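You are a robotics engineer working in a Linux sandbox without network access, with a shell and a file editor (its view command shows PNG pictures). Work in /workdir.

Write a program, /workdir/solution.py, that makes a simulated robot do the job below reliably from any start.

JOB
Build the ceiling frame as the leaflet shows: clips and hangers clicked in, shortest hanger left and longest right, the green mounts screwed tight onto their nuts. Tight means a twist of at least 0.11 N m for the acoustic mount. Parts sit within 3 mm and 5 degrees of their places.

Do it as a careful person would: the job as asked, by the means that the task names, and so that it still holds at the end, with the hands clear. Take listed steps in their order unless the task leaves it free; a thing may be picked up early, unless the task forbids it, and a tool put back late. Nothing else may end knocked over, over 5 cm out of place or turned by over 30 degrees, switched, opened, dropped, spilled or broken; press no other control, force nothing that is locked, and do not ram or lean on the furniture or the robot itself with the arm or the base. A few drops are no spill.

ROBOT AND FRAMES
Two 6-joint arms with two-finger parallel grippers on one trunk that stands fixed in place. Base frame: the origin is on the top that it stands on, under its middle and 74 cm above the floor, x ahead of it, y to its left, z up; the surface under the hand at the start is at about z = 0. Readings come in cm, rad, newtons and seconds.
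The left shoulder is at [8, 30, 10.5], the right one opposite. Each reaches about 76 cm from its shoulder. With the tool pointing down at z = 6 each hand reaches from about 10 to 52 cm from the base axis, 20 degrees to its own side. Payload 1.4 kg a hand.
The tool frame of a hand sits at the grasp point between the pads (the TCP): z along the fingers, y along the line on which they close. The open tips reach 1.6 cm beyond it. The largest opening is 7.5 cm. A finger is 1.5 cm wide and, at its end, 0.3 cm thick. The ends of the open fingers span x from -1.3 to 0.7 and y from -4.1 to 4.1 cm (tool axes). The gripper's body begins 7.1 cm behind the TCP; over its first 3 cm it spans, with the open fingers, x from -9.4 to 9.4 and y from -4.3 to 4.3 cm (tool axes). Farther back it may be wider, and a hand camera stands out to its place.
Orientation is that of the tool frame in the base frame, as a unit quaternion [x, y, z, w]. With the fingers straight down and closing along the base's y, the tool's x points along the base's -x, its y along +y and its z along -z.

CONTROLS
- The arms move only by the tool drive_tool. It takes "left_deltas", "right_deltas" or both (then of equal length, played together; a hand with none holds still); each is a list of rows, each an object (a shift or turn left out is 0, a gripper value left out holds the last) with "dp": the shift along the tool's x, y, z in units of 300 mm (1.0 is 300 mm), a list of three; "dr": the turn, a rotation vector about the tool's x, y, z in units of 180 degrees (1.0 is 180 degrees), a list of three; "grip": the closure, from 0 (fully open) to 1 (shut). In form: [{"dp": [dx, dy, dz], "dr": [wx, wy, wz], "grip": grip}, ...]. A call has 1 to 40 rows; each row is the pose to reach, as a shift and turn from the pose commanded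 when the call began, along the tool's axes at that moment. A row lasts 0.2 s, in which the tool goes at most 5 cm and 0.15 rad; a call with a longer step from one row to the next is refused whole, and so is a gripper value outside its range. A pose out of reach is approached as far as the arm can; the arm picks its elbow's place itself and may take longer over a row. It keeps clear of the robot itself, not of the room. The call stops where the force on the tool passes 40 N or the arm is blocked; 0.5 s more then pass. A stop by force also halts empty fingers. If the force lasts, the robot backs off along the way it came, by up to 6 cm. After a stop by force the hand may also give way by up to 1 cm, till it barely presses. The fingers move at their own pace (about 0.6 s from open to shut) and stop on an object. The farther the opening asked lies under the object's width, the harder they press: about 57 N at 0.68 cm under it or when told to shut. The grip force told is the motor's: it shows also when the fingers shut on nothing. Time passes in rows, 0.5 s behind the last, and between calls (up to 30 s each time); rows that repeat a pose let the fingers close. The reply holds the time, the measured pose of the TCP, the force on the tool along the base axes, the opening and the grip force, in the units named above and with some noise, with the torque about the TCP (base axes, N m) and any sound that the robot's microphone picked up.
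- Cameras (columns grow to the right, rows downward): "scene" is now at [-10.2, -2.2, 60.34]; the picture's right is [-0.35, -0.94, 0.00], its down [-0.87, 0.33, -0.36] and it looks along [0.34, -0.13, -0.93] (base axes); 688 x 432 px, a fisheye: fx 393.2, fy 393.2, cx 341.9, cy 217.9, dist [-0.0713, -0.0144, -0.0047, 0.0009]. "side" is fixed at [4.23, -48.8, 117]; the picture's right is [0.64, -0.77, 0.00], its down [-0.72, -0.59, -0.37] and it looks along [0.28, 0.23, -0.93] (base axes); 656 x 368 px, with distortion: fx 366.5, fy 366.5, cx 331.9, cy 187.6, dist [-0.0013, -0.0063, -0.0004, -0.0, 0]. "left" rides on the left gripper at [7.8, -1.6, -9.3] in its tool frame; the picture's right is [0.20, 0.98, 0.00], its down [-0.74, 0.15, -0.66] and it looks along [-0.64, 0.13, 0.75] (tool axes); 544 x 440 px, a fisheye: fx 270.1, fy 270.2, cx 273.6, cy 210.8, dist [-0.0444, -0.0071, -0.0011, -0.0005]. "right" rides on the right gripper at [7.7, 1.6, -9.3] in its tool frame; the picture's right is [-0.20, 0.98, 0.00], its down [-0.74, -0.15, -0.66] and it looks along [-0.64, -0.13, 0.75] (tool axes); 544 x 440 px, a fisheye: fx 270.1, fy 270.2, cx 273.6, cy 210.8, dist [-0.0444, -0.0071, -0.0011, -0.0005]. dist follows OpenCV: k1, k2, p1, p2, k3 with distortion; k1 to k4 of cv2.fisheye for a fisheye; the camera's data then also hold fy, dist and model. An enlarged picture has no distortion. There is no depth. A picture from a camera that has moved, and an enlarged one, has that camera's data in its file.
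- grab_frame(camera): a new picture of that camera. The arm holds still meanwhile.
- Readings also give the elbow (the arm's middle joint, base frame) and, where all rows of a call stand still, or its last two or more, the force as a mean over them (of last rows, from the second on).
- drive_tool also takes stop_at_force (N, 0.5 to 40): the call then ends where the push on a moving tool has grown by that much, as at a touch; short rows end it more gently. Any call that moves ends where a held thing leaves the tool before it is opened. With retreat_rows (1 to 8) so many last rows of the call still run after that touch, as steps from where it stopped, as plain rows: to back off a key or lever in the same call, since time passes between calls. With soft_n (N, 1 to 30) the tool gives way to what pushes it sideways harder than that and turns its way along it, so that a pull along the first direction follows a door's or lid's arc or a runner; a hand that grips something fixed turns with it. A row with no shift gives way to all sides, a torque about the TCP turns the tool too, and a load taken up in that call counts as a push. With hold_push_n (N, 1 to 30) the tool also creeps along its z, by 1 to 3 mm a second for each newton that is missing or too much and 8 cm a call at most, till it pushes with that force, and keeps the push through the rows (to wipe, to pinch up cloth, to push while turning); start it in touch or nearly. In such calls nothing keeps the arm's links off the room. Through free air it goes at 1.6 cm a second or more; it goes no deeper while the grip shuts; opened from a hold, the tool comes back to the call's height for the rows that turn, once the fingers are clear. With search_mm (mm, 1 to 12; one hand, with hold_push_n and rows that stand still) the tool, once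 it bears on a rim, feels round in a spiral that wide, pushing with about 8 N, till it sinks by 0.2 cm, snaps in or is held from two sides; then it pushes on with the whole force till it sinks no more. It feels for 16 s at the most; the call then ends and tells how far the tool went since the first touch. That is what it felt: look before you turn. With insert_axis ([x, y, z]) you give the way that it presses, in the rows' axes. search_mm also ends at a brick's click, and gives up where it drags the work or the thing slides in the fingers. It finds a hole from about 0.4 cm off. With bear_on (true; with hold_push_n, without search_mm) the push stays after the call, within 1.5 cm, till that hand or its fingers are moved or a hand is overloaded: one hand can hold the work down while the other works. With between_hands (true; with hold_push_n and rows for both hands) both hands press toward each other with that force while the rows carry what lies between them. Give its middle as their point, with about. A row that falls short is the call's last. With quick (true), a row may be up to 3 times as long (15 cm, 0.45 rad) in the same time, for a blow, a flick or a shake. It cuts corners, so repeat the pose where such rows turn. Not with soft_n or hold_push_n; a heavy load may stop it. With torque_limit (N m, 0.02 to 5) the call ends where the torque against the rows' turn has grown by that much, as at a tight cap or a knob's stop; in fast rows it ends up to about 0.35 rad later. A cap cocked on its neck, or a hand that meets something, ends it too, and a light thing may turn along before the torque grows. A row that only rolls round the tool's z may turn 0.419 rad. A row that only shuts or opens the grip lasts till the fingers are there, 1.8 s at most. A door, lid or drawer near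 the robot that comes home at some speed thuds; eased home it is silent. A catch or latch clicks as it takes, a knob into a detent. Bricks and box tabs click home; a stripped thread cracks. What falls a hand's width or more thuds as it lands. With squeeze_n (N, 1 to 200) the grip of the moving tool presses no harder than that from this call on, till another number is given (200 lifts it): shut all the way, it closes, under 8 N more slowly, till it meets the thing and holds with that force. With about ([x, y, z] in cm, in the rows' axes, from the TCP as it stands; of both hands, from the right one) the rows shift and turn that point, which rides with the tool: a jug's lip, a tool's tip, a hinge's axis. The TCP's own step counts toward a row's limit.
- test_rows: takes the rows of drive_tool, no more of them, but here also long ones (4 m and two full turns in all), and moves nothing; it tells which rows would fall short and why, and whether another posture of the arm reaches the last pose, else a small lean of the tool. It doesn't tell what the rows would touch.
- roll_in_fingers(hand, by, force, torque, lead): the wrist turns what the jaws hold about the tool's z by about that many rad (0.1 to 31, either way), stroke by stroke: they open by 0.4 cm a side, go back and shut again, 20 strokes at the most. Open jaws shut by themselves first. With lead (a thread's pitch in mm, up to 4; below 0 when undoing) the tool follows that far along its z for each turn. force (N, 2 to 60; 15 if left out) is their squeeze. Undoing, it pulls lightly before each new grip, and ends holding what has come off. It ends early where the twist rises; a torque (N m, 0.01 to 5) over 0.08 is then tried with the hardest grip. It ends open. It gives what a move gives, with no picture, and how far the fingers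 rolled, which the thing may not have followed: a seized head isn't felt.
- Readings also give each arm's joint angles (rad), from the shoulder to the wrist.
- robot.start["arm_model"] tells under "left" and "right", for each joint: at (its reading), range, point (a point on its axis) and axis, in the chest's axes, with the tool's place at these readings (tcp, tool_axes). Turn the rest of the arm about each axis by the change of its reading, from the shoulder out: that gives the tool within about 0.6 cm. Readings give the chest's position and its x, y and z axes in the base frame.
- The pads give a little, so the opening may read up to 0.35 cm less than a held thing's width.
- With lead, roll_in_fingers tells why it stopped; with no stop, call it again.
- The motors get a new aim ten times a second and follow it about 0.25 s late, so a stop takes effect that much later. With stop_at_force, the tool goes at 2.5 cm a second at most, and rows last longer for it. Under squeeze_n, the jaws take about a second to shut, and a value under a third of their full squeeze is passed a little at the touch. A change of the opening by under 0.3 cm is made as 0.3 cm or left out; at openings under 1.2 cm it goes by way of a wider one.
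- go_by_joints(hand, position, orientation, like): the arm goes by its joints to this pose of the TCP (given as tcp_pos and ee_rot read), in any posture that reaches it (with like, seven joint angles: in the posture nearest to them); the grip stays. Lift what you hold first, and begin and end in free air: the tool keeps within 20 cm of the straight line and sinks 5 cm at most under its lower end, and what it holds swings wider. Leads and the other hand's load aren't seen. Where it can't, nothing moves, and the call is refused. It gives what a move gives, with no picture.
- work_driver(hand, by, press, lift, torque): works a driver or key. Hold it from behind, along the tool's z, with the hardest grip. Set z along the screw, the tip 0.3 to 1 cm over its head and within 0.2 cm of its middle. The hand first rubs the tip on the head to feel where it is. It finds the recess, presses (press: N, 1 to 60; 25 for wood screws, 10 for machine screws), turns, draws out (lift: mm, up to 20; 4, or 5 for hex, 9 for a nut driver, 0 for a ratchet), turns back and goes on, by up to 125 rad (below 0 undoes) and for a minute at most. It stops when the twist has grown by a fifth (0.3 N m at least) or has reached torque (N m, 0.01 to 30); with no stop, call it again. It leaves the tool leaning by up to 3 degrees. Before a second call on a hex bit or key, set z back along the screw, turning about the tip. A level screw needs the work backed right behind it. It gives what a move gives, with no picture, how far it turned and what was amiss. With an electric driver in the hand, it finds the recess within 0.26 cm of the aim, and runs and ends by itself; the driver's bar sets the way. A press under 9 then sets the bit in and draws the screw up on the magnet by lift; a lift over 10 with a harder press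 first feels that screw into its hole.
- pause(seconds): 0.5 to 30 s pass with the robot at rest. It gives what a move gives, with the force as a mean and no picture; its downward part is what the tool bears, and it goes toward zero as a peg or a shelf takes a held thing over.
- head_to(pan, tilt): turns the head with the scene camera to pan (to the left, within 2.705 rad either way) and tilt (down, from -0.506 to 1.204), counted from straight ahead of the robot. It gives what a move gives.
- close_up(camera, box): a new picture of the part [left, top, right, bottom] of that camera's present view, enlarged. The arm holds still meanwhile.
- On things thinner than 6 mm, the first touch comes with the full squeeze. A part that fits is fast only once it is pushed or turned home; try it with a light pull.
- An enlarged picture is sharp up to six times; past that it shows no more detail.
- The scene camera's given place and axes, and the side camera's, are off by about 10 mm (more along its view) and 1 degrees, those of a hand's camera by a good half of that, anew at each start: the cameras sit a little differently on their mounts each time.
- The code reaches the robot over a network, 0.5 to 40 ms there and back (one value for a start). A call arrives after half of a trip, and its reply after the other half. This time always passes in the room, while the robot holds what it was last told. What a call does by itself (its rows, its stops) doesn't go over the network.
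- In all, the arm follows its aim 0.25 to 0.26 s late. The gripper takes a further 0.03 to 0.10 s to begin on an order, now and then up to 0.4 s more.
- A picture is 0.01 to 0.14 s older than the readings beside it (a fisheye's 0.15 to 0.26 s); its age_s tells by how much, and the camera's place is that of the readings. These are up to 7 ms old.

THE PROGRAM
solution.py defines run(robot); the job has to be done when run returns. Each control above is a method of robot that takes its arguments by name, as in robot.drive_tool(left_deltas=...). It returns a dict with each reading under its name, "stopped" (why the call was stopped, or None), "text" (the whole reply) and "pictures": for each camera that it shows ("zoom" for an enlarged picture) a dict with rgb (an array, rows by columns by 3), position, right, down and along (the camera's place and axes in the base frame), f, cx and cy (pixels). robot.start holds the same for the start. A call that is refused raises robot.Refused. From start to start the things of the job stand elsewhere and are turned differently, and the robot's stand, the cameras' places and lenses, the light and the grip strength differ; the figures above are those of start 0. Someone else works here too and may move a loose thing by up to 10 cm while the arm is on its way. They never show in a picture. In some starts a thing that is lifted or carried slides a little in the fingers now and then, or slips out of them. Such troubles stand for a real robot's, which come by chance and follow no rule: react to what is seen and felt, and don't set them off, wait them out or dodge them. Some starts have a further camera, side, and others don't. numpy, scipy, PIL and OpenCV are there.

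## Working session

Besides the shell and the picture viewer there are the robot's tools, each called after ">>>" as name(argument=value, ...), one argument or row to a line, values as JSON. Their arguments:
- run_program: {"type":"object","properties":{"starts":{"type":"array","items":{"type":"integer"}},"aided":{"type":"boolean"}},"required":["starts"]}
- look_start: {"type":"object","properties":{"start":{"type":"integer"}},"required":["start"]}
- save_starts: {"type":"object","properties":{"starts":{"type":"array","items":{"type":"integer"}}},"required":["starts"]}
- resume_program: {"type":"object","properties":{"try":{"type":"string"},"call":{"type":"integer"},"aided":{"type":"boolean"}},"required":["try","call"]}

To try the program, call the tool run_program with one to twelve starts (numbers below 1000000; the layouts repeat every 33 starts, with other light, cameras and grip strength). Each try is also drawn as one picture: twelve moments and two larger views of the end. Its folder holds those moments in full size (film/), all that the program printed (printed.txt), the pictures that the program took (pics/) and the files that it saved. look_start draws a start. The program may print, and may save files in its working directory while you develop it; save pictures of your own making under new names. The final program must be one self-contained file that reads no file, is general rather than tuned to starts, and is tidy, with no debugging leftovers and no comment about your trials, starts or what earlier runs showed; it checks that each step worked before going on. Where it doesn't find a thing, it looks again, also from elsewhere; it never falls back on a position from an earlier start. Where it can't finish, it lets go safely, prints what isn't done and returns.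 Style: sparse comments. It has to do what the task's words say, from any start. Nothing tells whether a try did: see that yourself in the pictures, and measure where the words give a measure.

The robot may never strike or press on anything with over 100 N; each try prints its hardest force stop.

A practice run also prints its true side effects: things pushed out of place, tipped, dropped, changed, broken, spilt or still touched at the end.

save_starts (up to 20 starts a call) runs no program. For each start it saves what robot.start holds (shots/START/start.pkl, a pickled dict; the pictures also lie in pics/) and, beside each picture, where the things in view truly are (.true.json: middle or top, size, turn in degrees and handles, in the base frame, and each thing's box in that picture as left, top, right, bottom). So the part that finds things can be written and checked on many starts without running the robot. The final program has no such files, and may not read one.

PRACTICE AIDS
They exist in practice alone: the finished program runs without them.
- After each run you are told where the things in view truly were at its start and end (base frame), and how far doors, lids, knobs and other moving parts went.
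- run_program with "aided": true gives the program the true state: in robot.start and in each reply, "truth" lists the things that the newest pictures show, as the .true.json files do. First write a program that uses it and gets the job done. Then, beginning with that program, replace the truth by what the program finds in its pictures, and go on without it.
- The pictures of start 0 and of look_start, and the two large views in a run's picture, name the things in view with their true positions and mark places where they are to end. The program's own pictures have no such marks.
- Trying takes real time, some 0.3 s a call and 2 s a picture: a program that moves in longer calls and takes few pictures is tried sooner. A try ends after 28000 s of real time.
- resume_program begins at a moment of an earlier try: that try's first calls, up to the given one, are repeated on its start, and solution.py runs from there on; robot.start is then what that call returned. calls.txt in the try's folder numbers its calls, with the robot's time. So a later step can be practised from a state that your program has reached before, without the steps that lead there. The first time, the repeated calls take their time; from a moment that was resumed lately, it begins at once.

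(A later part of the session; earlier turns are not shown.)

```bash
cd /workdir && cat src/40_arm.py src/50_table.py
```

```text
# ---------------------------------------------------------------- the robot

class Link:
    """Passes calls on to the robot and keeps its last readings."""

    def __init__(self, robot):
        self.robot = robot
        self.start = self.readings = robot.start
        self.snaps = 0

    def __call__(self, name, **arguments):
        try:
            reply = getattr(self.robot, name)(**arguments)
        except self.robot.Refused as refusal:
            raise Trouble(f'{name} was refused: {refusal}')
        if 'left_tcp_pos' in reply:
            self.readings = reply
        self.snaps += 'snap' in reply['text']
        return reply

    def picture(self, camera, points, least, most=170):
        """An enlarged picture that takes in points (camera frame), 2 * least to 2 * most pixels wide."""
        lens = self.start['pictures'][camera]
        points = np.array(points, float)
        off = np.linalg.norm(points[:, :2], axis=1, keepdims=True) + 1e-9
        angle = np.arctan2(off, points[:, 2:])
        size = np.array(lens['rgb'].shape[1::-1])
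        uv = points[:, :2] / off * lens['f'] * angle * (1 - 0.05 * angle ** 2) + [lens['cx'], lens['cy']]
        shown = ((uv > 0) & (uv < size)).all(1)
        uv = uv[shown] if shown.any() else uv.clip(0, size)
        low, high = uv.min(0), uv.max(0)
        half = int(np.clip((high - low).max() / 2 + 12, least, most))
        u, v = map(int, np.clip((low + high) / 2, half, size - half))
        reply = self('close_up', camera=camera, box=[u - half, v - half, u + half, v + half])
        return View(reply['pictures']['zoom'])


class Look:
    """A picture, with what is known of where its camera was and of what rides in front of it."""

    def __init__(self, view, calibration, reading, riders=()):
        self.view, self.calibration, self.reading = view, calibration, reading
        self.riders = list(riders)
        self.camera, self.cov = calibration.predict(reading)

    def cover(self, bodies):
        return self.riders + [(shape, inv(self.camera) @ pose, 0.1) for shape, pose in bodies]

    def shows(self, shape, pose, bodies=()):
        """The share of a body's corners that is in the picture and not covered."""
        Q = apply(inv(self.camera) @ pose, shape.starts)
        free = (Q[:, 2] > 1) & self.view.inside(self.view.pixels(Q))
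        for other, place, slack in self.cover(bodies):
            free[free] = ~other.hides(inv(place)[:3, 3], apply(inv(place), Q[free]), slack)
        return free.mean()

    def find(self, shape, pose, doubt, bodies=(), searches=1):
        prior = inv(self.camera) @ pose
        own = moved(self.cov, inv(prior))
        fit = self.view.locate(shape, prior, doubt + own, self.cover(bodies), searches)
        blame = own @ np.linalg.solve(doubt + own, untwist(inv(prior) @ fit.pose))
        fit.world = self.camera @ fit.pose @ twist(-blame)
        return fit

    def learn(self, fit, pose, doubt):
        A = adjoint(inv(fit.pose))
        information = np.linalg.solve(np.eye(6) + fit.information @ doubt, fit.information)
        self.calibration.add(self.reading, pose @ inv(fit.pose), A.T @ information @ A)
        self.camera, self.cov = self.calibration.predict(self.reading)

    def seen(self, fit):
        """The body's pose as this camera's arm has to aim at it."""
        return self.camera @ fit.pose


class Head:
    def __init__(self, link):
        self.link = link
        sigma = np.r_[1, 1, 1.5, np.full(3, DEG), np.full(3, 0.3), np.full(3, 0.2 * DEG)]
        self.calibration = Calibration(lambda v, given: twist(v[6:]) @ given @ twist(v[:6]),
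                                       np.zeros(12), sigma, spread(0.05, 0.05))

    def look_at(self, x, y, half=150):
        tilt = min(1.2, np.arctan2(62, np.hypot(x + 8, y)))
        self.link('head_to', pan=float(np.arctan2(y, x + 8)), tilt=float(tilt))
        view = self.link.picture('scene', [[0, 0, 1]], half, half)
        self.look = Look(view, self.calibration, view.given)
        return self.look

    def zoom(self, points):
        view = self.link.picture('scene', apply(inv(self.look.camera), points), 40)
        return Look(view, self.calibration, view.given)


class Arm:
    def __init__(self, link, name):
        self.link, self.name = link, name
        self.side = 1 if name == 'left' else -1
        self.base = shift(6, 30 * self.side)
        self.mount = inv(self.read_tool()) @ camera_pose(link.start['pictures'][name])
        self.held = None
        self.ready = False
        self.failed = []
        # base shift and tilt, joint offsets, joint sag per N m, camera shift and turn
        mean = np.r_[0, 0, 0, np.r_[0, -0.6, 0, np.zeros(6), 0, 0.05, 0, 0.5, 1.0, 0] * DEG, np.zeros(6)]
        sigma = np.r_[1.5, 1.5, 0.6, np.r_[0.6, 0.6, 1.5, np.full(6, 2.2), 0.01, 0.06, 0.1, 0.3, 0.5, 0.5] * DEG,
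                      0.45, 0.45, 0.9, np.full(3, 0.5 * DEG)]
        self.calibration = Calibration(self.camera_model, mean, sigma, spread(0.12, 0.25))

    def read(self, what):
        return self.link.readings[f'{self.name}_{what}']

    def read_tool(self):
        T = shift(*self.read('tcp_pos'))
        T[:3, :3] = Rotation.from_quat(self.read('ee_rot')).as_matrix()
        return T

    def q(self):
        return joints(self.base, self.read_tool())

    def frames(self, q, values=None):
        """Where the links truly are at the read angles q."""
        v = self.calibration.values if values is None else values
        return chain(self.base @ twist(v[:6]), q + v[6:12] + v[12:18] * gravity_torques(q))

    def camera_model(self, values, q):
        return self.frames(q, values)[-1] @ self.mount @ twist(values[18:])

    def tool(self):
        return self.frames(self.q())[-1]

    def eye(self):
        """The camera's true pose in the tool frame."""
        return self.mount @ twist(self.calibration.values[18:])

    def solve(self, tool):
        """The read angles at which the tool truly has this pose."""
        v = self.calibration.values
        q = joints(self.base @ twist(v[:6]), tool) - v[6:12]
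        return q - v[12:18] * gravity_torques(q)

    def drive(self, poses, opening=None, origin=None, **options):
        """Plays read poses as rows, counted from origin or else from where the tool is read to be."""
        origin = self.read_tool() if origin is None else origin
        for first in range(0, len(poses), 40):
            steps = untwist(inv(origin) @ poses[first:first + 40])
            rows = [{'dp': (x[:3] / 30).tolist(), 'dr': (x[3:] / np.pi).tolist()} for x in steps]
            if opening is not None:
                rows[0]['grip'] = float(np.clip(1 - opening / 7.5, 0, 1))
            reply = self.link('drive_tool', **{f'{self.name}_deltas': rows}, **options)
            if self.held and self.read('grip_width') < 0.25:
                raise Lost(self.release())
            if reply['stopped']:
                break
            origin = poses[first:first + 40][-1]
        return reply

    def follow(self, path, step=4.0, opening=None, **options):
        """Moves through read joint angles, step cm a row at most."""
        poses = chain(self.base, between(path, 0.01))[-1]
        distance, angle = gap(poses[:-1], poses[1:])
        run = np.r_[0, np.cumsum(np.maximum(distance / step, angle / min(7.0, 2.5 * step)))]
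        marks = np.linspace(0, run[-1], int(run[-1]) + 2)[1:]
        marks = np.r_[marks[:-1], marks[-1] - 0.3 * marks[0], marks[-1]] if run[-1] > 1 else marks
        q = np.stack([np.interp(marks, run, column) for column in between(path, 0.01).T], 1)
        return self.drive(chain(self.base, q)[-1], opening, **options)

    def go(self, tool, step=1.5, opening=None, **options):
        """Goes straight toward a true pose."""
        here, aim = self.read_tool(), chain(self.base, self.solve(tool))[-1]
        distance, angle = gap(here, aim)
        rows = int(max(distance / step, angle / (3 * step))) + 1
        fractions = np.r_[np.arange(1, rows + 1) / rows, 1]
        return self.drive(here @ twist(np.outer(fractions, untwist(inv(here) @ aim))), opening, **options)

    def reach(self, tool, step=1.5, within=0.1, **options):
        """Goes to a true pose and corrects what the soft joints leave; tells whether it got there."""
        for _ in range(4):
            if self.go(tool, step, **options)['stopped']:
                return False
            off = np.linalg.norm((self.tool() - tool)[:3, 3] * (1, 1, 0.5))
            if off < within:
                break
        return off < within + 0.15

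    def trace(self, tools, opening=None, **options):
        """Plays true poses as rows."""
        return self.drive(chain(self.base, self.solve(np.array(tools)))[-1], opening, **options)

    def push(self, q, before, after):
        """Changes the downward force of the tool, which rests at q, by straining the soft joints."""
        frames = chain(self.base, q)
        levers = [T[:3, 'xyz'.index(axis)] @ np.cross(frames[6][:3, 3] - T[:3, 3], (0, 0, -0.01))
                  for T, axis in zip(frames, JOINT_AXES)]
        forces = np.r_[np.linspace(before, after, int(abs(after - before) / 2) + 2), after]
        poses = chain(self.base, q + np.outer(forces, levers / STIFFNESS))[-1]
        return self.drive(poses[1:], origin=poses[0])

    def feel_down(self, most):
        """Lowers the tool till it no longer follows, and eases off; tells whether it met something."""
        top, lag = self.read('tcp_pos')[2], 0
        while lag < 0.7 and top - self.read('tcp_pos')[2] < most:
            before = self.read_tool()
            self.drive(np.array([shift(z=-0.3) @ before] * 2))
            sunk = before[2, 3] - self.read('tcp_pos')[2]
            lag = lag + 0.3 - sunk if sunk < 0.15 else 0
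        if lag >= 0.7:
            self.drive(np.array([shift(z=lag) @ self.read_tool()] * 2))
        return lag >= 0.7

    def release(self):
        part, self.held = self.held, None
        part.pose, part.in_hand = self.tool() @ part.in_hand, None
        return part

    def grip(self, opening, **options):
        self.drive(np.array([self.read_tool()] * 2), opening, **options)
        return self.read('grip_width')

    def look(self, points, least=100):
        """A picture of points, given as the arm would aim at them."""
        view = self.link.picture(self.name, apply(inv(self.tool() @ self.eye()), points), least, 200)
        riders = [(finger_shape(self.read('grip_width')), inv(self.eye()), 0.08),
                  (Shape([box(-9.4, 1, -6, 6, -9, -6.3)]), inv(self.eye()), 0)]
        return Look(view, self.calibration, joints(self.base, view.given @ inv(self.mount)), riders)

    def has_in_view(self, part):
        camera = self.tool() @ self.eye()
        x, y, z = apply(inv(camera), part.corners()).T
        sight = camera[:3, 3] - part.middle()
        return ((np.abs(x) < 0.9 * z) & (y > -0.8 * z) & (y < 0.15 * z)).all() and np.linalg.norm(sight) < 1.5 * sight[2]

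    def find_fingers(self, earlier):
        """Measures the camera's place on the hand; it counts once two pictures agree."""
        view = self.link.picture(self.name, apply(inv(self.mount), [(0, 4, 2), (0, -4, 2), (0, 0, -2)]), 110)
        prior = spread((0.45, 0.45, 0.9), 0.5)
        fit = view.locate(finger_shape(self.read('grip_width')), inv(self.mount), moved(prior, self.mount), (), 4)
        if fit.score > 0.3:
            for other in earlier:
                if gap(fit.pose, other)[0] < 0.08:
                    A = adjoint(inv(fit.pose))
                    mean = (untwist(inv(fit.pose @ self.mount)) + untwist(inv(other @ self.mount))) / 2
                    self.calibration.fix(slice(18, 24), mean, np.linalg.inv(prior) + A.T @ fit.information @ A)
                    return True
            earlier.append(fit.pose)
        return False

    def balls(self, q, opening, held=None):
        """Middles and radii of balls that fill the arm from its elbow on, and what it holds."""
        frames = self.frames(q)
        hand = hand_balls(opening, self.side)
        if held:
            hand = np.vstack([hand, np.c_[apply(held.in_hand, held.kind.balls[:, :3]), held.kind.balls[:, 3]]])
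        elbow, wrist, end = (frames[i][..., None, :3, 3] for i in (2, 3, 4))
        links = [elbow + (wrist - elbow) * t for t in (0, 0.25, 0.5, 0.75, 1)] + [end]
        return np.concatenate(links + [apply(frames[-1], hand[:, :3])], -2), np.r_[np.full(6, 4.5), hand[:, 3]]

    def silhouette(self):
        frames = self.frames(self.q())
        solids = Shape([cylinder(6, 0, 16, 8)]).placed(self.base)
        for i, length in ((1, 26.4), (2, 25.2), (3, 7.4), (5, 17)):
            solids += Shape([cylinder(5.5, -4, length + 2, 8)]).placed(frames[i])
        return Shape(solids + Shape([box(0, 10, -3.5, 3.5, -14, -8)]).placed(frames[6]))


def between(path, step):
    pieces = [np.linspace(a, b, int(np.abs(b - a).max() / step) + 2)[1:] for a, b in zip(path[:-1], path[1:])]
    return np.vstack([path[0]] + pieces)
# ---------------------------------------------------------------- what is where

FIXED = spread(0.02, 0.05)


class Part:
    """A part; its rest is one of its kind's, or None where it does not lie flat on the table."""

    def __init__(self, kind, rest, pose):
        self.kind, self.rest, self.pose = kind, rest, pose
        self.in_hand = self.grasp = self.place = None
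        self.vague = True
        self.fast = False

    def held(self):
        return self.in_hand is not None

    def doubt(self, far, degrees):
        if self.rest is None:
            return spread(far / 2, degrees)
        along = 2.5 if self.vague and self.kind in CHANNELS else far
        return moved(spread((along, far, 0.06), (0.6, 0.8, degrees)), inv(self.rest))

    def lay(self, pose):
        self.pose = pose
        if self.rest is not None:
            T = pose @ inv(self.rest)
            self.pose = flat(*T[:2, 3], heading(T)) @ self.rest

    def middle(self):
        return apply(self.pose, [self.kind.shape.middle])[0]

    def corners(self, pose=None):
        grid = np.linspace(self.kind.shape.low, self.kind.shape.high, 5)
        return apply(self.pose if pose is None else pose, list(itertools.product(*grid.T)))


class Obstacles:
    def __init__(self, boxes):
        """boxes: (pose, low corner, high corner, growth) each."""
        self.back = inv(np.array([T @ shift(*(np.add(low, high) / 2)) for T, low, high, _ in boxes]))
        self.half = np.array([np.subtract(high, low) / 2 + grow for _, low, high, grow in boxes])

    def distance(self, points):
        """From each point to the nearest box, up to 12 cm."""
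        least = np.full(points.shape[:-1], 12.0)
        cloud = points.reshape(-1, 3)
        centre, size = (cloud.min(0) + cloud.max(0)) / 2, np.linalg.norm(np.ptp(cloud, axis=0)) / 2
        for back, half in zip(self.back, self.half):
            if np.linalg.norm(np.maximum(np.abs(apply(back, [centre])) - half, 0)) < size + 12:
                beyond = np.maximum(np.abs(apply(back, points)) - half, 0)
                least = np.minimum(least, np.sqrt((beyond ** 2).sum(-1)))
        return least


class Table:
    def __init__(self):
        self.jig = self.leaflet = None
        self.loose, self.fitted = [], []
        self.frame = JIG

    def fit_in(self, part, place):
        self.loose.remove(part)
        self.fitted.append(part)
        part.place, part.pose, part.fast = place, self.jig @ place, part.kind is not MOUNT
        self.frame = Shape(self.frame.solids + part.kind.shape.placed(place))

    def undone(self):
        """The kinds and places, in the leaflet's order, of the parts that are not fast yet."""
        return [(kind, place) for step in STEPS for kind, place in step
                if not any(part.place is place and part.fast for part in self.fitted)]

    def bodies(self, but=None):
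        """What may hide a loose part."""
        return [(self.frame, self.jig)] + [(p.kind.shape, p.pose) for p in self.loose
                                           if p is not but and not p.held()]

    def obstacles(self, but=(), arm=None):
        boxes = [(self.jig, S.min((0, 1)), S.max((0, 1)), 0) for S in JIG.solids if np.ptp(S[..., 2]) > 1]
        boxes += [(self.leaflet, LEAFLET.low, LEAFLET.high, 0.5), (self.leaflet, (0, -17, 0), (16, 17, 30), 0),
                  (shift(-3), (-7, -6, 0), (7, 6, 70), 1)]
        for s in SIDES:
            boxes += [(shift(6, 30 * s), (-4, -4, 0), (4, 4, 15), 0.5),
                      (shift(6, 30 * s), (-4, -10, 0), (4, 10, 0.6), 0.5)]
        for part in self.loose + self.fitted:
            if part not in but and not part.held():
                grow = 0 if part in self.fitted else 0.5 if part.vague else 0.2
                boxes += [(part.pose, low, high, grow) for low, high in part.kind.boxes]
        if arm:
            boxes += [(shift(*p), (0, 0, 0), (0, 0, 0), r) for p, r in zip(*arm.balls(arm.q(), 7.5)) if r > 1]
        return Obstacles(boxes)

    def on_top(self, points, margin=0.0):
        """Whether points lie over the part of the table that is used, and off the jig and the leaflet."""
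        x, y, _ = np.moveaxis(apply(inv(self.jig), points), -1, 0)
        return ((np.asarray(points)[..., 0] > max(margin - 6, 3)) & (x < 38 - margin) & (np.abs(y) < 68 - margin)
                & ((np.abs(y) > np.where(x > 17, 22, 17)) | (x < -13.5)))


def recognise(look, part, bodies, far=0.3):
    """Fits the part and those like it, and makes it the one whose telltale edges show best."""
    guesses = [(part.kind, part.rest, part.pose)]
    for kind in part.kind.family if part.rest is not None else ():
        if kind is not part.kind:
            rest = kind.rests[[r is part.rest for r in part.kind.rests].index(True)]
            pose = part.pose @ inv(part.rest) @ rest
            pose[:2, 3] = part.pose[:2, 3]
            guesses += [(kind, rest, pose @ shift(x)) for x in ((3.5, -3.5) if kind in CHANNELS else (0,))]
    fits = [look.find(kind.shape, pose, part.doubt(far, 7 * far), bodies, 1 + part.vague) for kind, _, pose in guesses]
    least = 0.42 if part.vague and len(fits) == 1 else 0.36
    best = np.argmax([fit.proof + 3 * (fit is fits[0]) - 999 * (fit.score < least) for fit in fits])
    fit = fits[best]
    if fit.score > least and fit.count > 60 and fit.proof > (4 if part.vague else -4):
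        part.kind, part.rest, _ = guesses[best]
        part.lay(fit.world)
        return fit


def spot_parts(look, table, kinds, bodies, every_way, around=None):
    """Likely parts in a picture, the likeliest first."""
    size = look.view.rgb.shape[0]
    seen = look.view.on_plane(look.camera, np.array(list(itertools.product((0, size), (0, size)))), 0)
    if around is not None:
        seen = around[:2] + np.array([[-28], [28]])
    low = np.maximum(seen.min(0), (-8, table.jig[1, 3] - 70))
    high = np.minimum(seen.max(0), table.jig[:2, 3] + (40, 70))
    if (high - low).min() < 20:
        return []
    scan = Scan(look.view, look.camera, (low[0], high[0], low[1], high[1]))
    found = []
    for kind in kinds:
        for rest in kind.rests[:None if every_way else 1]:
            shape = Shape(kind.shape.placed(rest))
            upright = rest[2, 2] ** 2 > 0.9
            yaws = np.arange(0, 2 * np.pi / (len(kind.alike) if upright else 1), 0.4 / shape.radius)
            for spot in scan.best(shape, yaws, 9 if kind is CLIP else 6):
                part = Part(kind, rest, spot @ rest)
                if table.on_top([part.middle()])[0] and look.shows(kind.shape, part.pose, bodies) > 0.7:
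                    fit = look.find(kind.shape, part.pose, part.doubt(0.3, 30 / shape.radius), bodies, kind in CHANNELS)
                    part.lay(fit.world)
                    found.append((fit.score, part))
    return [part for score, part in sorted(found, key=lambda pair: -pair[0]) if score > 0.3]


def overlap(a, b):
    def within(a, b):
        points = apply(inv(b.pose) @ a.pose, a.kind.balls[:, :3])[:, None]
        return (np.maximum(b.kind.boxes[:, 0] - points, points - b.kind.boxes[:, 1]).max(-1) < 0.3).any()

    return within(a, b) or within(b, a)
```

```bash
cd /workdir && cat src/60_planning.py src/70_job.py
```

```text
# ---------------------------------------------------------------- planning

BACK = shift(z=-4)


def clearance(arm, q, obstacles, opening, held=None):
    """The least distance between the arm, with what it holds, and anything else."""
    middles, radii = arm.balls(q, opening, held)
    shoulder, elbow = (T[..., None, :3, 3] for T in arm.frames(q)[1:3])
    offset, upper = middles[..., 6:, :] - shoulder, elbow - shoulder
    along = np.clip((offset * upper).sum(-1, keepdims=True) / 26.4 ** 2, 0, 1)
    own = (np.linalg.norm(offset - along * upper, axis=-1) - radii[6:] - 3.5).min(-1)
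    return np.minimum(own, (np.minimum(middles[..., 2], obstacles.distance(middles)) - radii).min(-1))


def route(arm, goal, obstacles, opening, random):
    """Joint angles to pass through on a clear way to goal."""
    start = arm.q()
    ends = np.array([start, goal])
    room = clearance(arm, ends, obstacles, opening, arm.held)
    ends_at = arm.frames(ends)[-1][:, :3, 3]

    def clear(path):
        q = between(path, 0.03)
        away = np.linalg.norm(arm.frames(q)[-1][:, None, :3, 3] - ends_at, axis=-1)
        wanted = np.minimum((room + away / 5 - 0.2).min(1), 2.0)
        return all((clearance(arm, q[k::4], obstacles, opening, arm.held) >= wanted[k::4]).all()
                   for k in range(min(4, len(q))))

    for wildness in (0.0, 0.04, 0.08, 0.15, 0.3, 0.5, 0.8):
        paths = []
        for _ in range(60 if wildness else 1):
            vias = start + np.outer((random.uniform(0, 0.35), random.uniform(0.65, 1)), goal - start)
            vias += wildness * (random.normal(size=6) * 0.5 + random.normal(size=(2, 6)) * 0.5
                                + [0, -1.0, 0, -0.6, 0, 0]) * [0.5, 1, 1, 1, 0.5, 1]
            paths.append([start, *np.clip(vias, LOW + 0.03, HIGH - 0.03), goal])
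        for path in sorted(paths, key=lambda path: np.abs(np.diff(path, axis=0)).sum()):
            if clear(path):
                return path
    raise Trouble('no clear way for the arm')


def effort(arm, tools):
    """How awkward each tool pose is for the arm; infinite where it is out of reach or too near the table."""
    v = arm.calibration.values
    q = joints(arm.base @ twist(v[:6]), tools) - v[6:12]
    spare = np.minimum(room_in_joints(q), q[..., 2] - 0.17) - (0.015 if arm.held else 0.035)
    low = hand_balls(5, arm.side)[[0, 1, 2, 3, -11, -10, -1]]
    free = (spare > 0) & ((apply(tools, low[:, :3])[..., 2] - low[:, 3]).min(-1) > 0.1)
    return np.where(free, 1.5 * (1 + tools[..., 2, 2]) + 0.02 / (np.abs(spare) + 0.02), np.inf)


def opening_for(arm, tools, width, obstacles):
    """The widest of a few openings with which the hand has room in these poses, or None."""
    for opening in np.minimum(width + np.array([2.2, 1.6, 1.1]), 7.5):
        if clearance(arm, arm.solve(np.array(tools)), obstacles, opening).min() > 0.1:
            return opening


class Hop:
    """One carry of a part: by which arm, in which grasp, to which pose, and that in a rest or at a place."""

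    def __init__(self, cost, part, arm, grasp, pose, rest, place=None):
        self.cost, self.part, self.arm, self.grasp = cost, part, arm, grasp
        self.pose, self.rest, self.place = pose, rest, place


def free_spots(table, part, obstacles, random, room):
    """Poses and rests on the table in which the part has room, many of them near where it is."""
    spots = []
    for rest in part.kind.rests[:2 if part.kind in HANGERS else 1]:
        poses = turn('z', random.integers(24, size=4000) * 15 * DEG)
        poses[:, :2, 3] = random.uniform((8, -70), (56, 70), (4000, 2))
        poses[::4, :2, 3] = random.normal(part.middle()[:2], 9, (1000, 2))
        feet = apply(poses @ rest, part.kind.balls[:, :3]) * [1, 1, 0]
        free = table.on_top(feet, 10).all(1) & (obstacles.distance(feet).min(1) > room)
        spots += [(pose @ rest, rest, None) for pose in poses[free][:150 if part.kind is MOUNT else 700]]
    return spots


def plan(table, arms, part, places, random, regrasps, price):
    """The first hop of the best way to bring a part to one of the places, by way of the table if need be."""
    kind, obstacles = part.kind, table.obstacles(but=[part])
    stops = [(part.pose, part.rest, None)]
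    stops += free_spots(table, part, obstacles, random, 4 - price / 3) if regrasps else []
    spots = len(stops)
    stops += [(table.jig @ place @ alike, None, place) for place in places for alike in kind.alike[:2]]
    grasps = [grasp for grasp in kind.grasps if grasp.price <= price] + [part.grasp] * part.held()
    holds = np.array([grasp.pose for grasp in grasps])
    holds[-1] = inv(part.in_hand) if part.held() else holds[-1]
    tools = np.array([stop[0] for stop in stops])[:, None] @ holds
    above = tools @ BACK
    above[1:spots] = shift(z=2) @ tools[1:spots] @ shift(z=-1)
    above[spots:] = shift(z=kind.entry + 1.5) @ tools[spots:]
    cost = np.array([effort(arm, tools) + effort(arm, above) for arm in arms]) + [grasp.price for grasp in grasps]
    cost[:, spots:] *= [2 if grasp.final else np.inf for grasp in grasps]
    cost[:, np.outer([stop[1] is not part.rest for stop in stops], [grasp.rough for grasp in grasps])] = np.inf
    for a, arm in enumerate(arms):
        for tool in arm.failed:
            cost[a] += 2.0 * (np.abs(tools - tool) < [0.15, 0.15, 0.15, 1.5]).all((2, 3))
    checked = set()
    if part.held():
        first = [arm.held is part for arm in arms].index(True), 0, len(grasps) - 1
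        cost[:, 0], cost[first] = np.inf, 0
        checked.add(first)

    def passes(a, p, g):
        if (a, p, g) not in checked:
            checked.add((a, p, g))
            way = tools[p, g], tools[p, g] @ shift(z=-1), above[p, g]
            if not opening_for(arms[a], way, grasps[g].width - 0.3 * (p >= spots), obstacles):
                cost[a, p, g] = np.inf
        return np.isfinite(cost[a, p, g])

    for _ in range(600):
        ahead = [np.r_[np.full(spots, np.inf), np.zeros(len(stops) - spots)]]
        for _ in range(1 + regrasps):
            holding = (cost + ahead[-1][:, None])[:, 1:].min(1)
            ahead.append(np.minimum(ahead[0], 2.5 + (cost + holding[:, None]).min((0, 2))))
        total, p, hops = ahead[-1][0], 0, []
        if not np.isfinite(total):
            return None
        for remaining in ahead[-2::-1]:
            if p < spots:
                then = cost + remaining[:, None]
                then[:, 0] = np.inf
                a, g = np.unravel_index((cost[:, p] + then.min(1)).argmin(), holding.shape)
                hops.append((a, g, p, then[a, :, g].argmin()))
                p = hops[-1][3]
        if all([passes(a, p, g) and passes(a, to, g) for a, g, p, to in hops]):
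            a, g, _, to = hops[0]
            return Hop(total, part, arms[a], grasps[g], *stops[to])
    return None


def next_hop(table, arms, parts, places, random):
    """The best hop for any of the parts; simple ways are tried first."""
    for regrasps, price in ((0, 0.8), (2, 0.8), (4, 4)):
        hops = [hop for part in parts if (hop := plan(table, arms, part, places, random, regrasps, price))]
        if hops:
            return min(hops, key=lambda hop: hop.cost)


def turning_range(arm, seat, obstacles):
    """The longest row of tool poses, clockwise, in which the arm can hold the mount that sits at seat."""
    best = []
    for lean in range(0, 49, 6):
        grasps = pinches((0, 0, 2.85), 3.8, range(180, -360, -6), [lean], 0.8)
        tools = shift(*seat[:3, 3]) @ np.array([grasp.pose for grasp in grasps])
        q = arm.solve(np.array([tools, shift(z=1.5) @ tools]))
        free = ((room_in_joints(q) > 0.04) & (q[..., 2] > 0.25)).all(0) & (clearance(arm, q[0], obstacles, 5) > 0.6)
        ends = np.flatnonzero(np.diff(np.r_[0, free, 0])).reshape(-1, 2)
        for first, last in ends:
            if last - first > 1.1 * len(best):
                best = tools[first:last]
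    return best
# ---------------------------------------------------------------- finding things and getting about

class Worker:
    def __init__(self, robot):
        self.link = Link(robot)
        self.head = Head(self.link)
        self.arms = [Arm(self.link, name) for name in ('left', 'right')]
        self.table = Table()
        self.random = np.random.default_rng(0)

    def other(self, arm):
        return self.arms[self.arms[0] is arm]

    def withdraw(self, arm):
        """Backs the hand off: upward or, with empty fingers, along them if that is clearer."""
        ways = [(4, 0), (3, 0.5)] + ([] if arm.held else [(3, 1.5), (2, 3), (0.3, 4)])
        tools = np.array([[shift(z=up * t) @ arm.tool() @ shift(z=-back * t) for t in (0.2, 0.5, 1)]
                          for up, back in ways])
        q = arm.solve(tools)
        room = clearance(arm, q, self.table.obstacles(), arm.read('grip_width'), arm.held).sum(1)
        arm.go(tools[(room + 50 * np.minimum(room_in_joints(q).min(1), 0)).argmax(), -1], step=1.0)

    def travel(self, arm, goal, opening=None):
        obstacles = self.table.obstacles(arm=self.other(arm))
        widest = max(arm.read('grip_width'), opening or 0)
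        if clearance(arm, arm.q(), obstacles, widest, arm.held) < 0.4:
            self.withdraw(arm)
        for _ in range(3):
            reply = arm.follow(route(arm, goal, obstacles, widest, self.random), opening=opening)
            if reply['stopped']:
                raise Trouble(f'the {arm.name} arm was stopped: {reply["stopped"]}')
            if gap(arm.read_tool(), chain(arm.base, goal)[-1])[0] < 2.0:
                return
        raise Trouble(f'the {arm.name} arm falls short')

    def tucked(self, arm):
        """Folded up over the table, in line with the head's sight where parts may lie beyond."""
        outward = self.table.jig is not None and arm.side * self.table.jig[1, 3] > -12
        return np.array([(1.0 if outward else 0.3) * arm.side, -0.3, 1.8, 1.3, 0, 0])

    def park(self, arm):
        if np.abs(arm.q() - self.tucked(arm)).max() > 0.1:
            self.travel(arm, self.tucked(arm))

    def arm_bodies(self):
        return [(arm.silhouette(), np.eye(4)) for arm in self.arms]

    def find_jig(self):
        table = self.table
        for arm in self.arms:
            arm.follow([arm.q(), self.tucked(arm)])
        for y in (0, 25, -25, 45, -45):
            look = self.head.look_at(36, y, 200)
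            for spot in Scan(look.view, look.camera, (10, 65, y - 55, y + 55)).best(JIG, np.arange(-30, 31, 2) * DEG, 2):
                fit = look.find(JIG, spot, spread((1.5, 1.5, 0.02), (0.05, 0.05, 2)), self.arm_bodies(), 3)
                if fit.score > 0.45 and fit.count > 400:
                    table.jig = flat(*fit.world[:2, 3], heading(fit.world))
                    look.learn(fit, table.jig, FIXED)
                    look = self.head.look_at(table.jig[0, 3] + 25, table.jig[1, 3], 200)
                    self.learn_from_jig(look, self.arm_bodies())
                    behind = table.jig @ shift(17.2) @ turn('y', 32 * DEG)
                    table.leaflet = look.find(LEAFLET, behind, spread((0.5, 2, 0.5), 1.5), self.arm_bodies(), 4).world
                    return
        raise Trouble('the jig is not to be seen')

    def learn_from_jig(self, look, bodies=(), searches=1):
        fit = look.find(self.table.frame, self.table.jig, FIXED, bodies, searches)
        good = fit.score > 0.36 and fit.count > 150 and fit.surprise < 8
        if good:
            look.learn(fit, self.table.jig, FIXED)
        return fit if good else None

    def viewpoints(self, arm, aim, near, far):
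        """Joint angles from which the hand camera sees aim past the fingers, the steepest view first."""
        yaw, out, aside, roll = self.random.uniform((-15, -50, -30, -115), (15, 15, 30, 115), (1500, 4)).T * DEG
        bearing = np.arctan2(*(aim - arm.base[:3, 3])[1::-1])
        tools = turn('z', bearing + yaw) @ turn('y', out) @ turn('x', aside) @ turn('z', roll) @ DOWN
        cameras = tools @ arm.mount @ turn('x', 10 * DEG)
        tools[:, :3, 3] = aim - cameras[:, :3, 2] * self.random.uniform(near, far, (1500, 1)) - cameras[:, :3, 3]
        q = arm.solve(tools)
        good = (room_in_joints(q) > 0.12) & (q[:, 2] > 0.4) & (tools[:, 2, 3] > 8) & (cameras[:, 2, 2] < -0.5)
        q = q[good][np.argsort(cameras[good, 2, 2])]
        return q[clearance(arm, q, self.table.obstacles(arm=self.other(arm)), 7.5) > 4] if len(q) else q

    def view(self, aim, near=20, far=30, arm=None):
        """Takes a hand to where its camera looks at aim; returns the arm, or None if neither gets there."""
        for arm in [arm] if arm else sorted(self.arms, key=lambda arm: -arm.side * aim[1]):
            self.park(self.other(arm))
            q = self.viewpoints(arm, aim, near, far)[:20]
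            if len(q):
                self.calibrate(arm)
                way = np.abs(q - arm.q()).sum(1)
                self.travel(arm, q[(way + 9 * (way < 0.7)).argmin()], 7.5)
                return arm

    def calibrate(self, arm):
        """Finds the hand camera's place from the fingers, and the arm's errors from views of the jig."""
        if arm.ready:
            return
        near = np.clip(apply(inv(self.table.jig), [arm.base[:3, 3]]), (0, -7, 2), (0, 7, 2))
        q = self.viewpoints(arm, apply(self.table.jig, near)[0], 24, 40)
        apart = np.abs(q - np.median(q, 0)).sum(1)
        apart, views, eyes = apart.max() - apart + 9, 0, []
        for _ in range(10):
            goal = q[apart.argmax()]
            apart = np.minimum(apart, np.abs(q - goal).sum(1))
            self.travel(arm, goal, 6.0)
            if eyes is not None:
                eyes = None if arm.find_fingers(eyes) else eyes
            look = arm.look(apply(self.table.jig, JIG.starts))
            views += self.learn_from_jig(look, searches=4 if views < 3 else 2) is not None
            if views >= 5 and eyes is None:
                arm.ready = True
                return
        raise Trouble(f'the {arm.name} hand camera does not find its bearings')

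    def missing(self):
        """The kinds of which fewer parts are known than the frame needs."""
        needed = [kind for step in STEPS for kind, _ in step]
        known = [part.kind for part in self.table.loose + self.table.fitted]
        return [kind for kind in dict.fromkeys(needed)
                if sum(k in kind.family for k in known) < sum(k in kind.family for k in needed)]

    def search(self, look, closer, every_way, around=None):
        """Adds the missing parts that a picture shows and a closer one confirms."""
        table, by_head = self.table, closer == self.head.zoom
        arms = self.arm_bodies() if by_head else []
        for part in spot_parts(look, table, self.missing(), arms + [(table.frame, table.jig)], every_way, around):
            if part.kind in self.missing() and not any(overlap(part, known) for known in table.loose):
                near = closer(part.middle() + (part.corners() - part.middle()) * 1.3)
                if recognise(near, part, arms + table.bodies()) and not any(overlap(part, p) for p in table.loose):
                    part.vague = by_head or part.kind in CHANNELS
                    table.loose.append(part)
        return not self.missing()

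    def confirm(self):
        """Looks with the hand cameras at the parts that are vaguely known, and forgets what is not there."""
        table = self.table
        while vague := [part for part in table.loose if part.vague]:
            first = max(vague, key=lambda part: part.middle()[1])
            far = 24 if first.kind in CHANNELS else 18
            for _ in range(2):
                arm = self.view(first.middle(), far, far + 10)
                for part in vague if arm else ():
                    if part.vague and (part is first or arm.has_in_view(part)):
                        part.vague = not recognise(arm.look(part.corners(), 50), part, table.bodies(but=part), 0.6)
                if not first.vague:
                    break
            else:
                table.loose.remove(first)

    def search_by_hand(self, spots):
        for spot in spots:
            aim = np.r_[spot[:2], 1.0]
            arm = self.view(aim, 24, 34)
            if arm and self.search(arm.look([aim], 200), lambda points: arm.look(points, 50), True, aim):
                return True

    def search_by_head(self, tiles, every_way):
        for tile in tiles:
            look = self.head.look_at(*tile)
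            if len(self.head.calibration.poses) < 6:
                self.learn_from_jig(look, self.arm_bodies())
            if self.search(look, self.head.zoom, every_way):
                return True

    def survey(self, near=None):
        """Looks over the table, from the place near outward, till no part is missing."""
        x, y = self.table.jig[:2, 3]
        tiles = [(x - 8, y)] + [(u, y + v) for v in (22, 48, -22, -48) for u in (18, 50)]
        spots = [(u, y + v * s) for s in SIDES for v in (56, 42, 27) for u in (14, 32, 50)]
        spots += [(x - 21, y + 10), (x - 21, y - 10)]
        if near is not None:
            if self.search_by_hand([near]):
                return self.confirm()
            tiles = [near[:2]] + sorted(tiles, key=lambda tile: np.linalg.norm(tile - near[:2]))
            spots.sort(key=lambda spot: np.linalg.norm(spot - near[:2]))
        for arm in self.arms:
            self.park(arm)
        self.search_by_head(tiles, near is not None)
        self.confirm()
        if self.missing():
            self.search_by_hand(spots)
            self.confirm()
```

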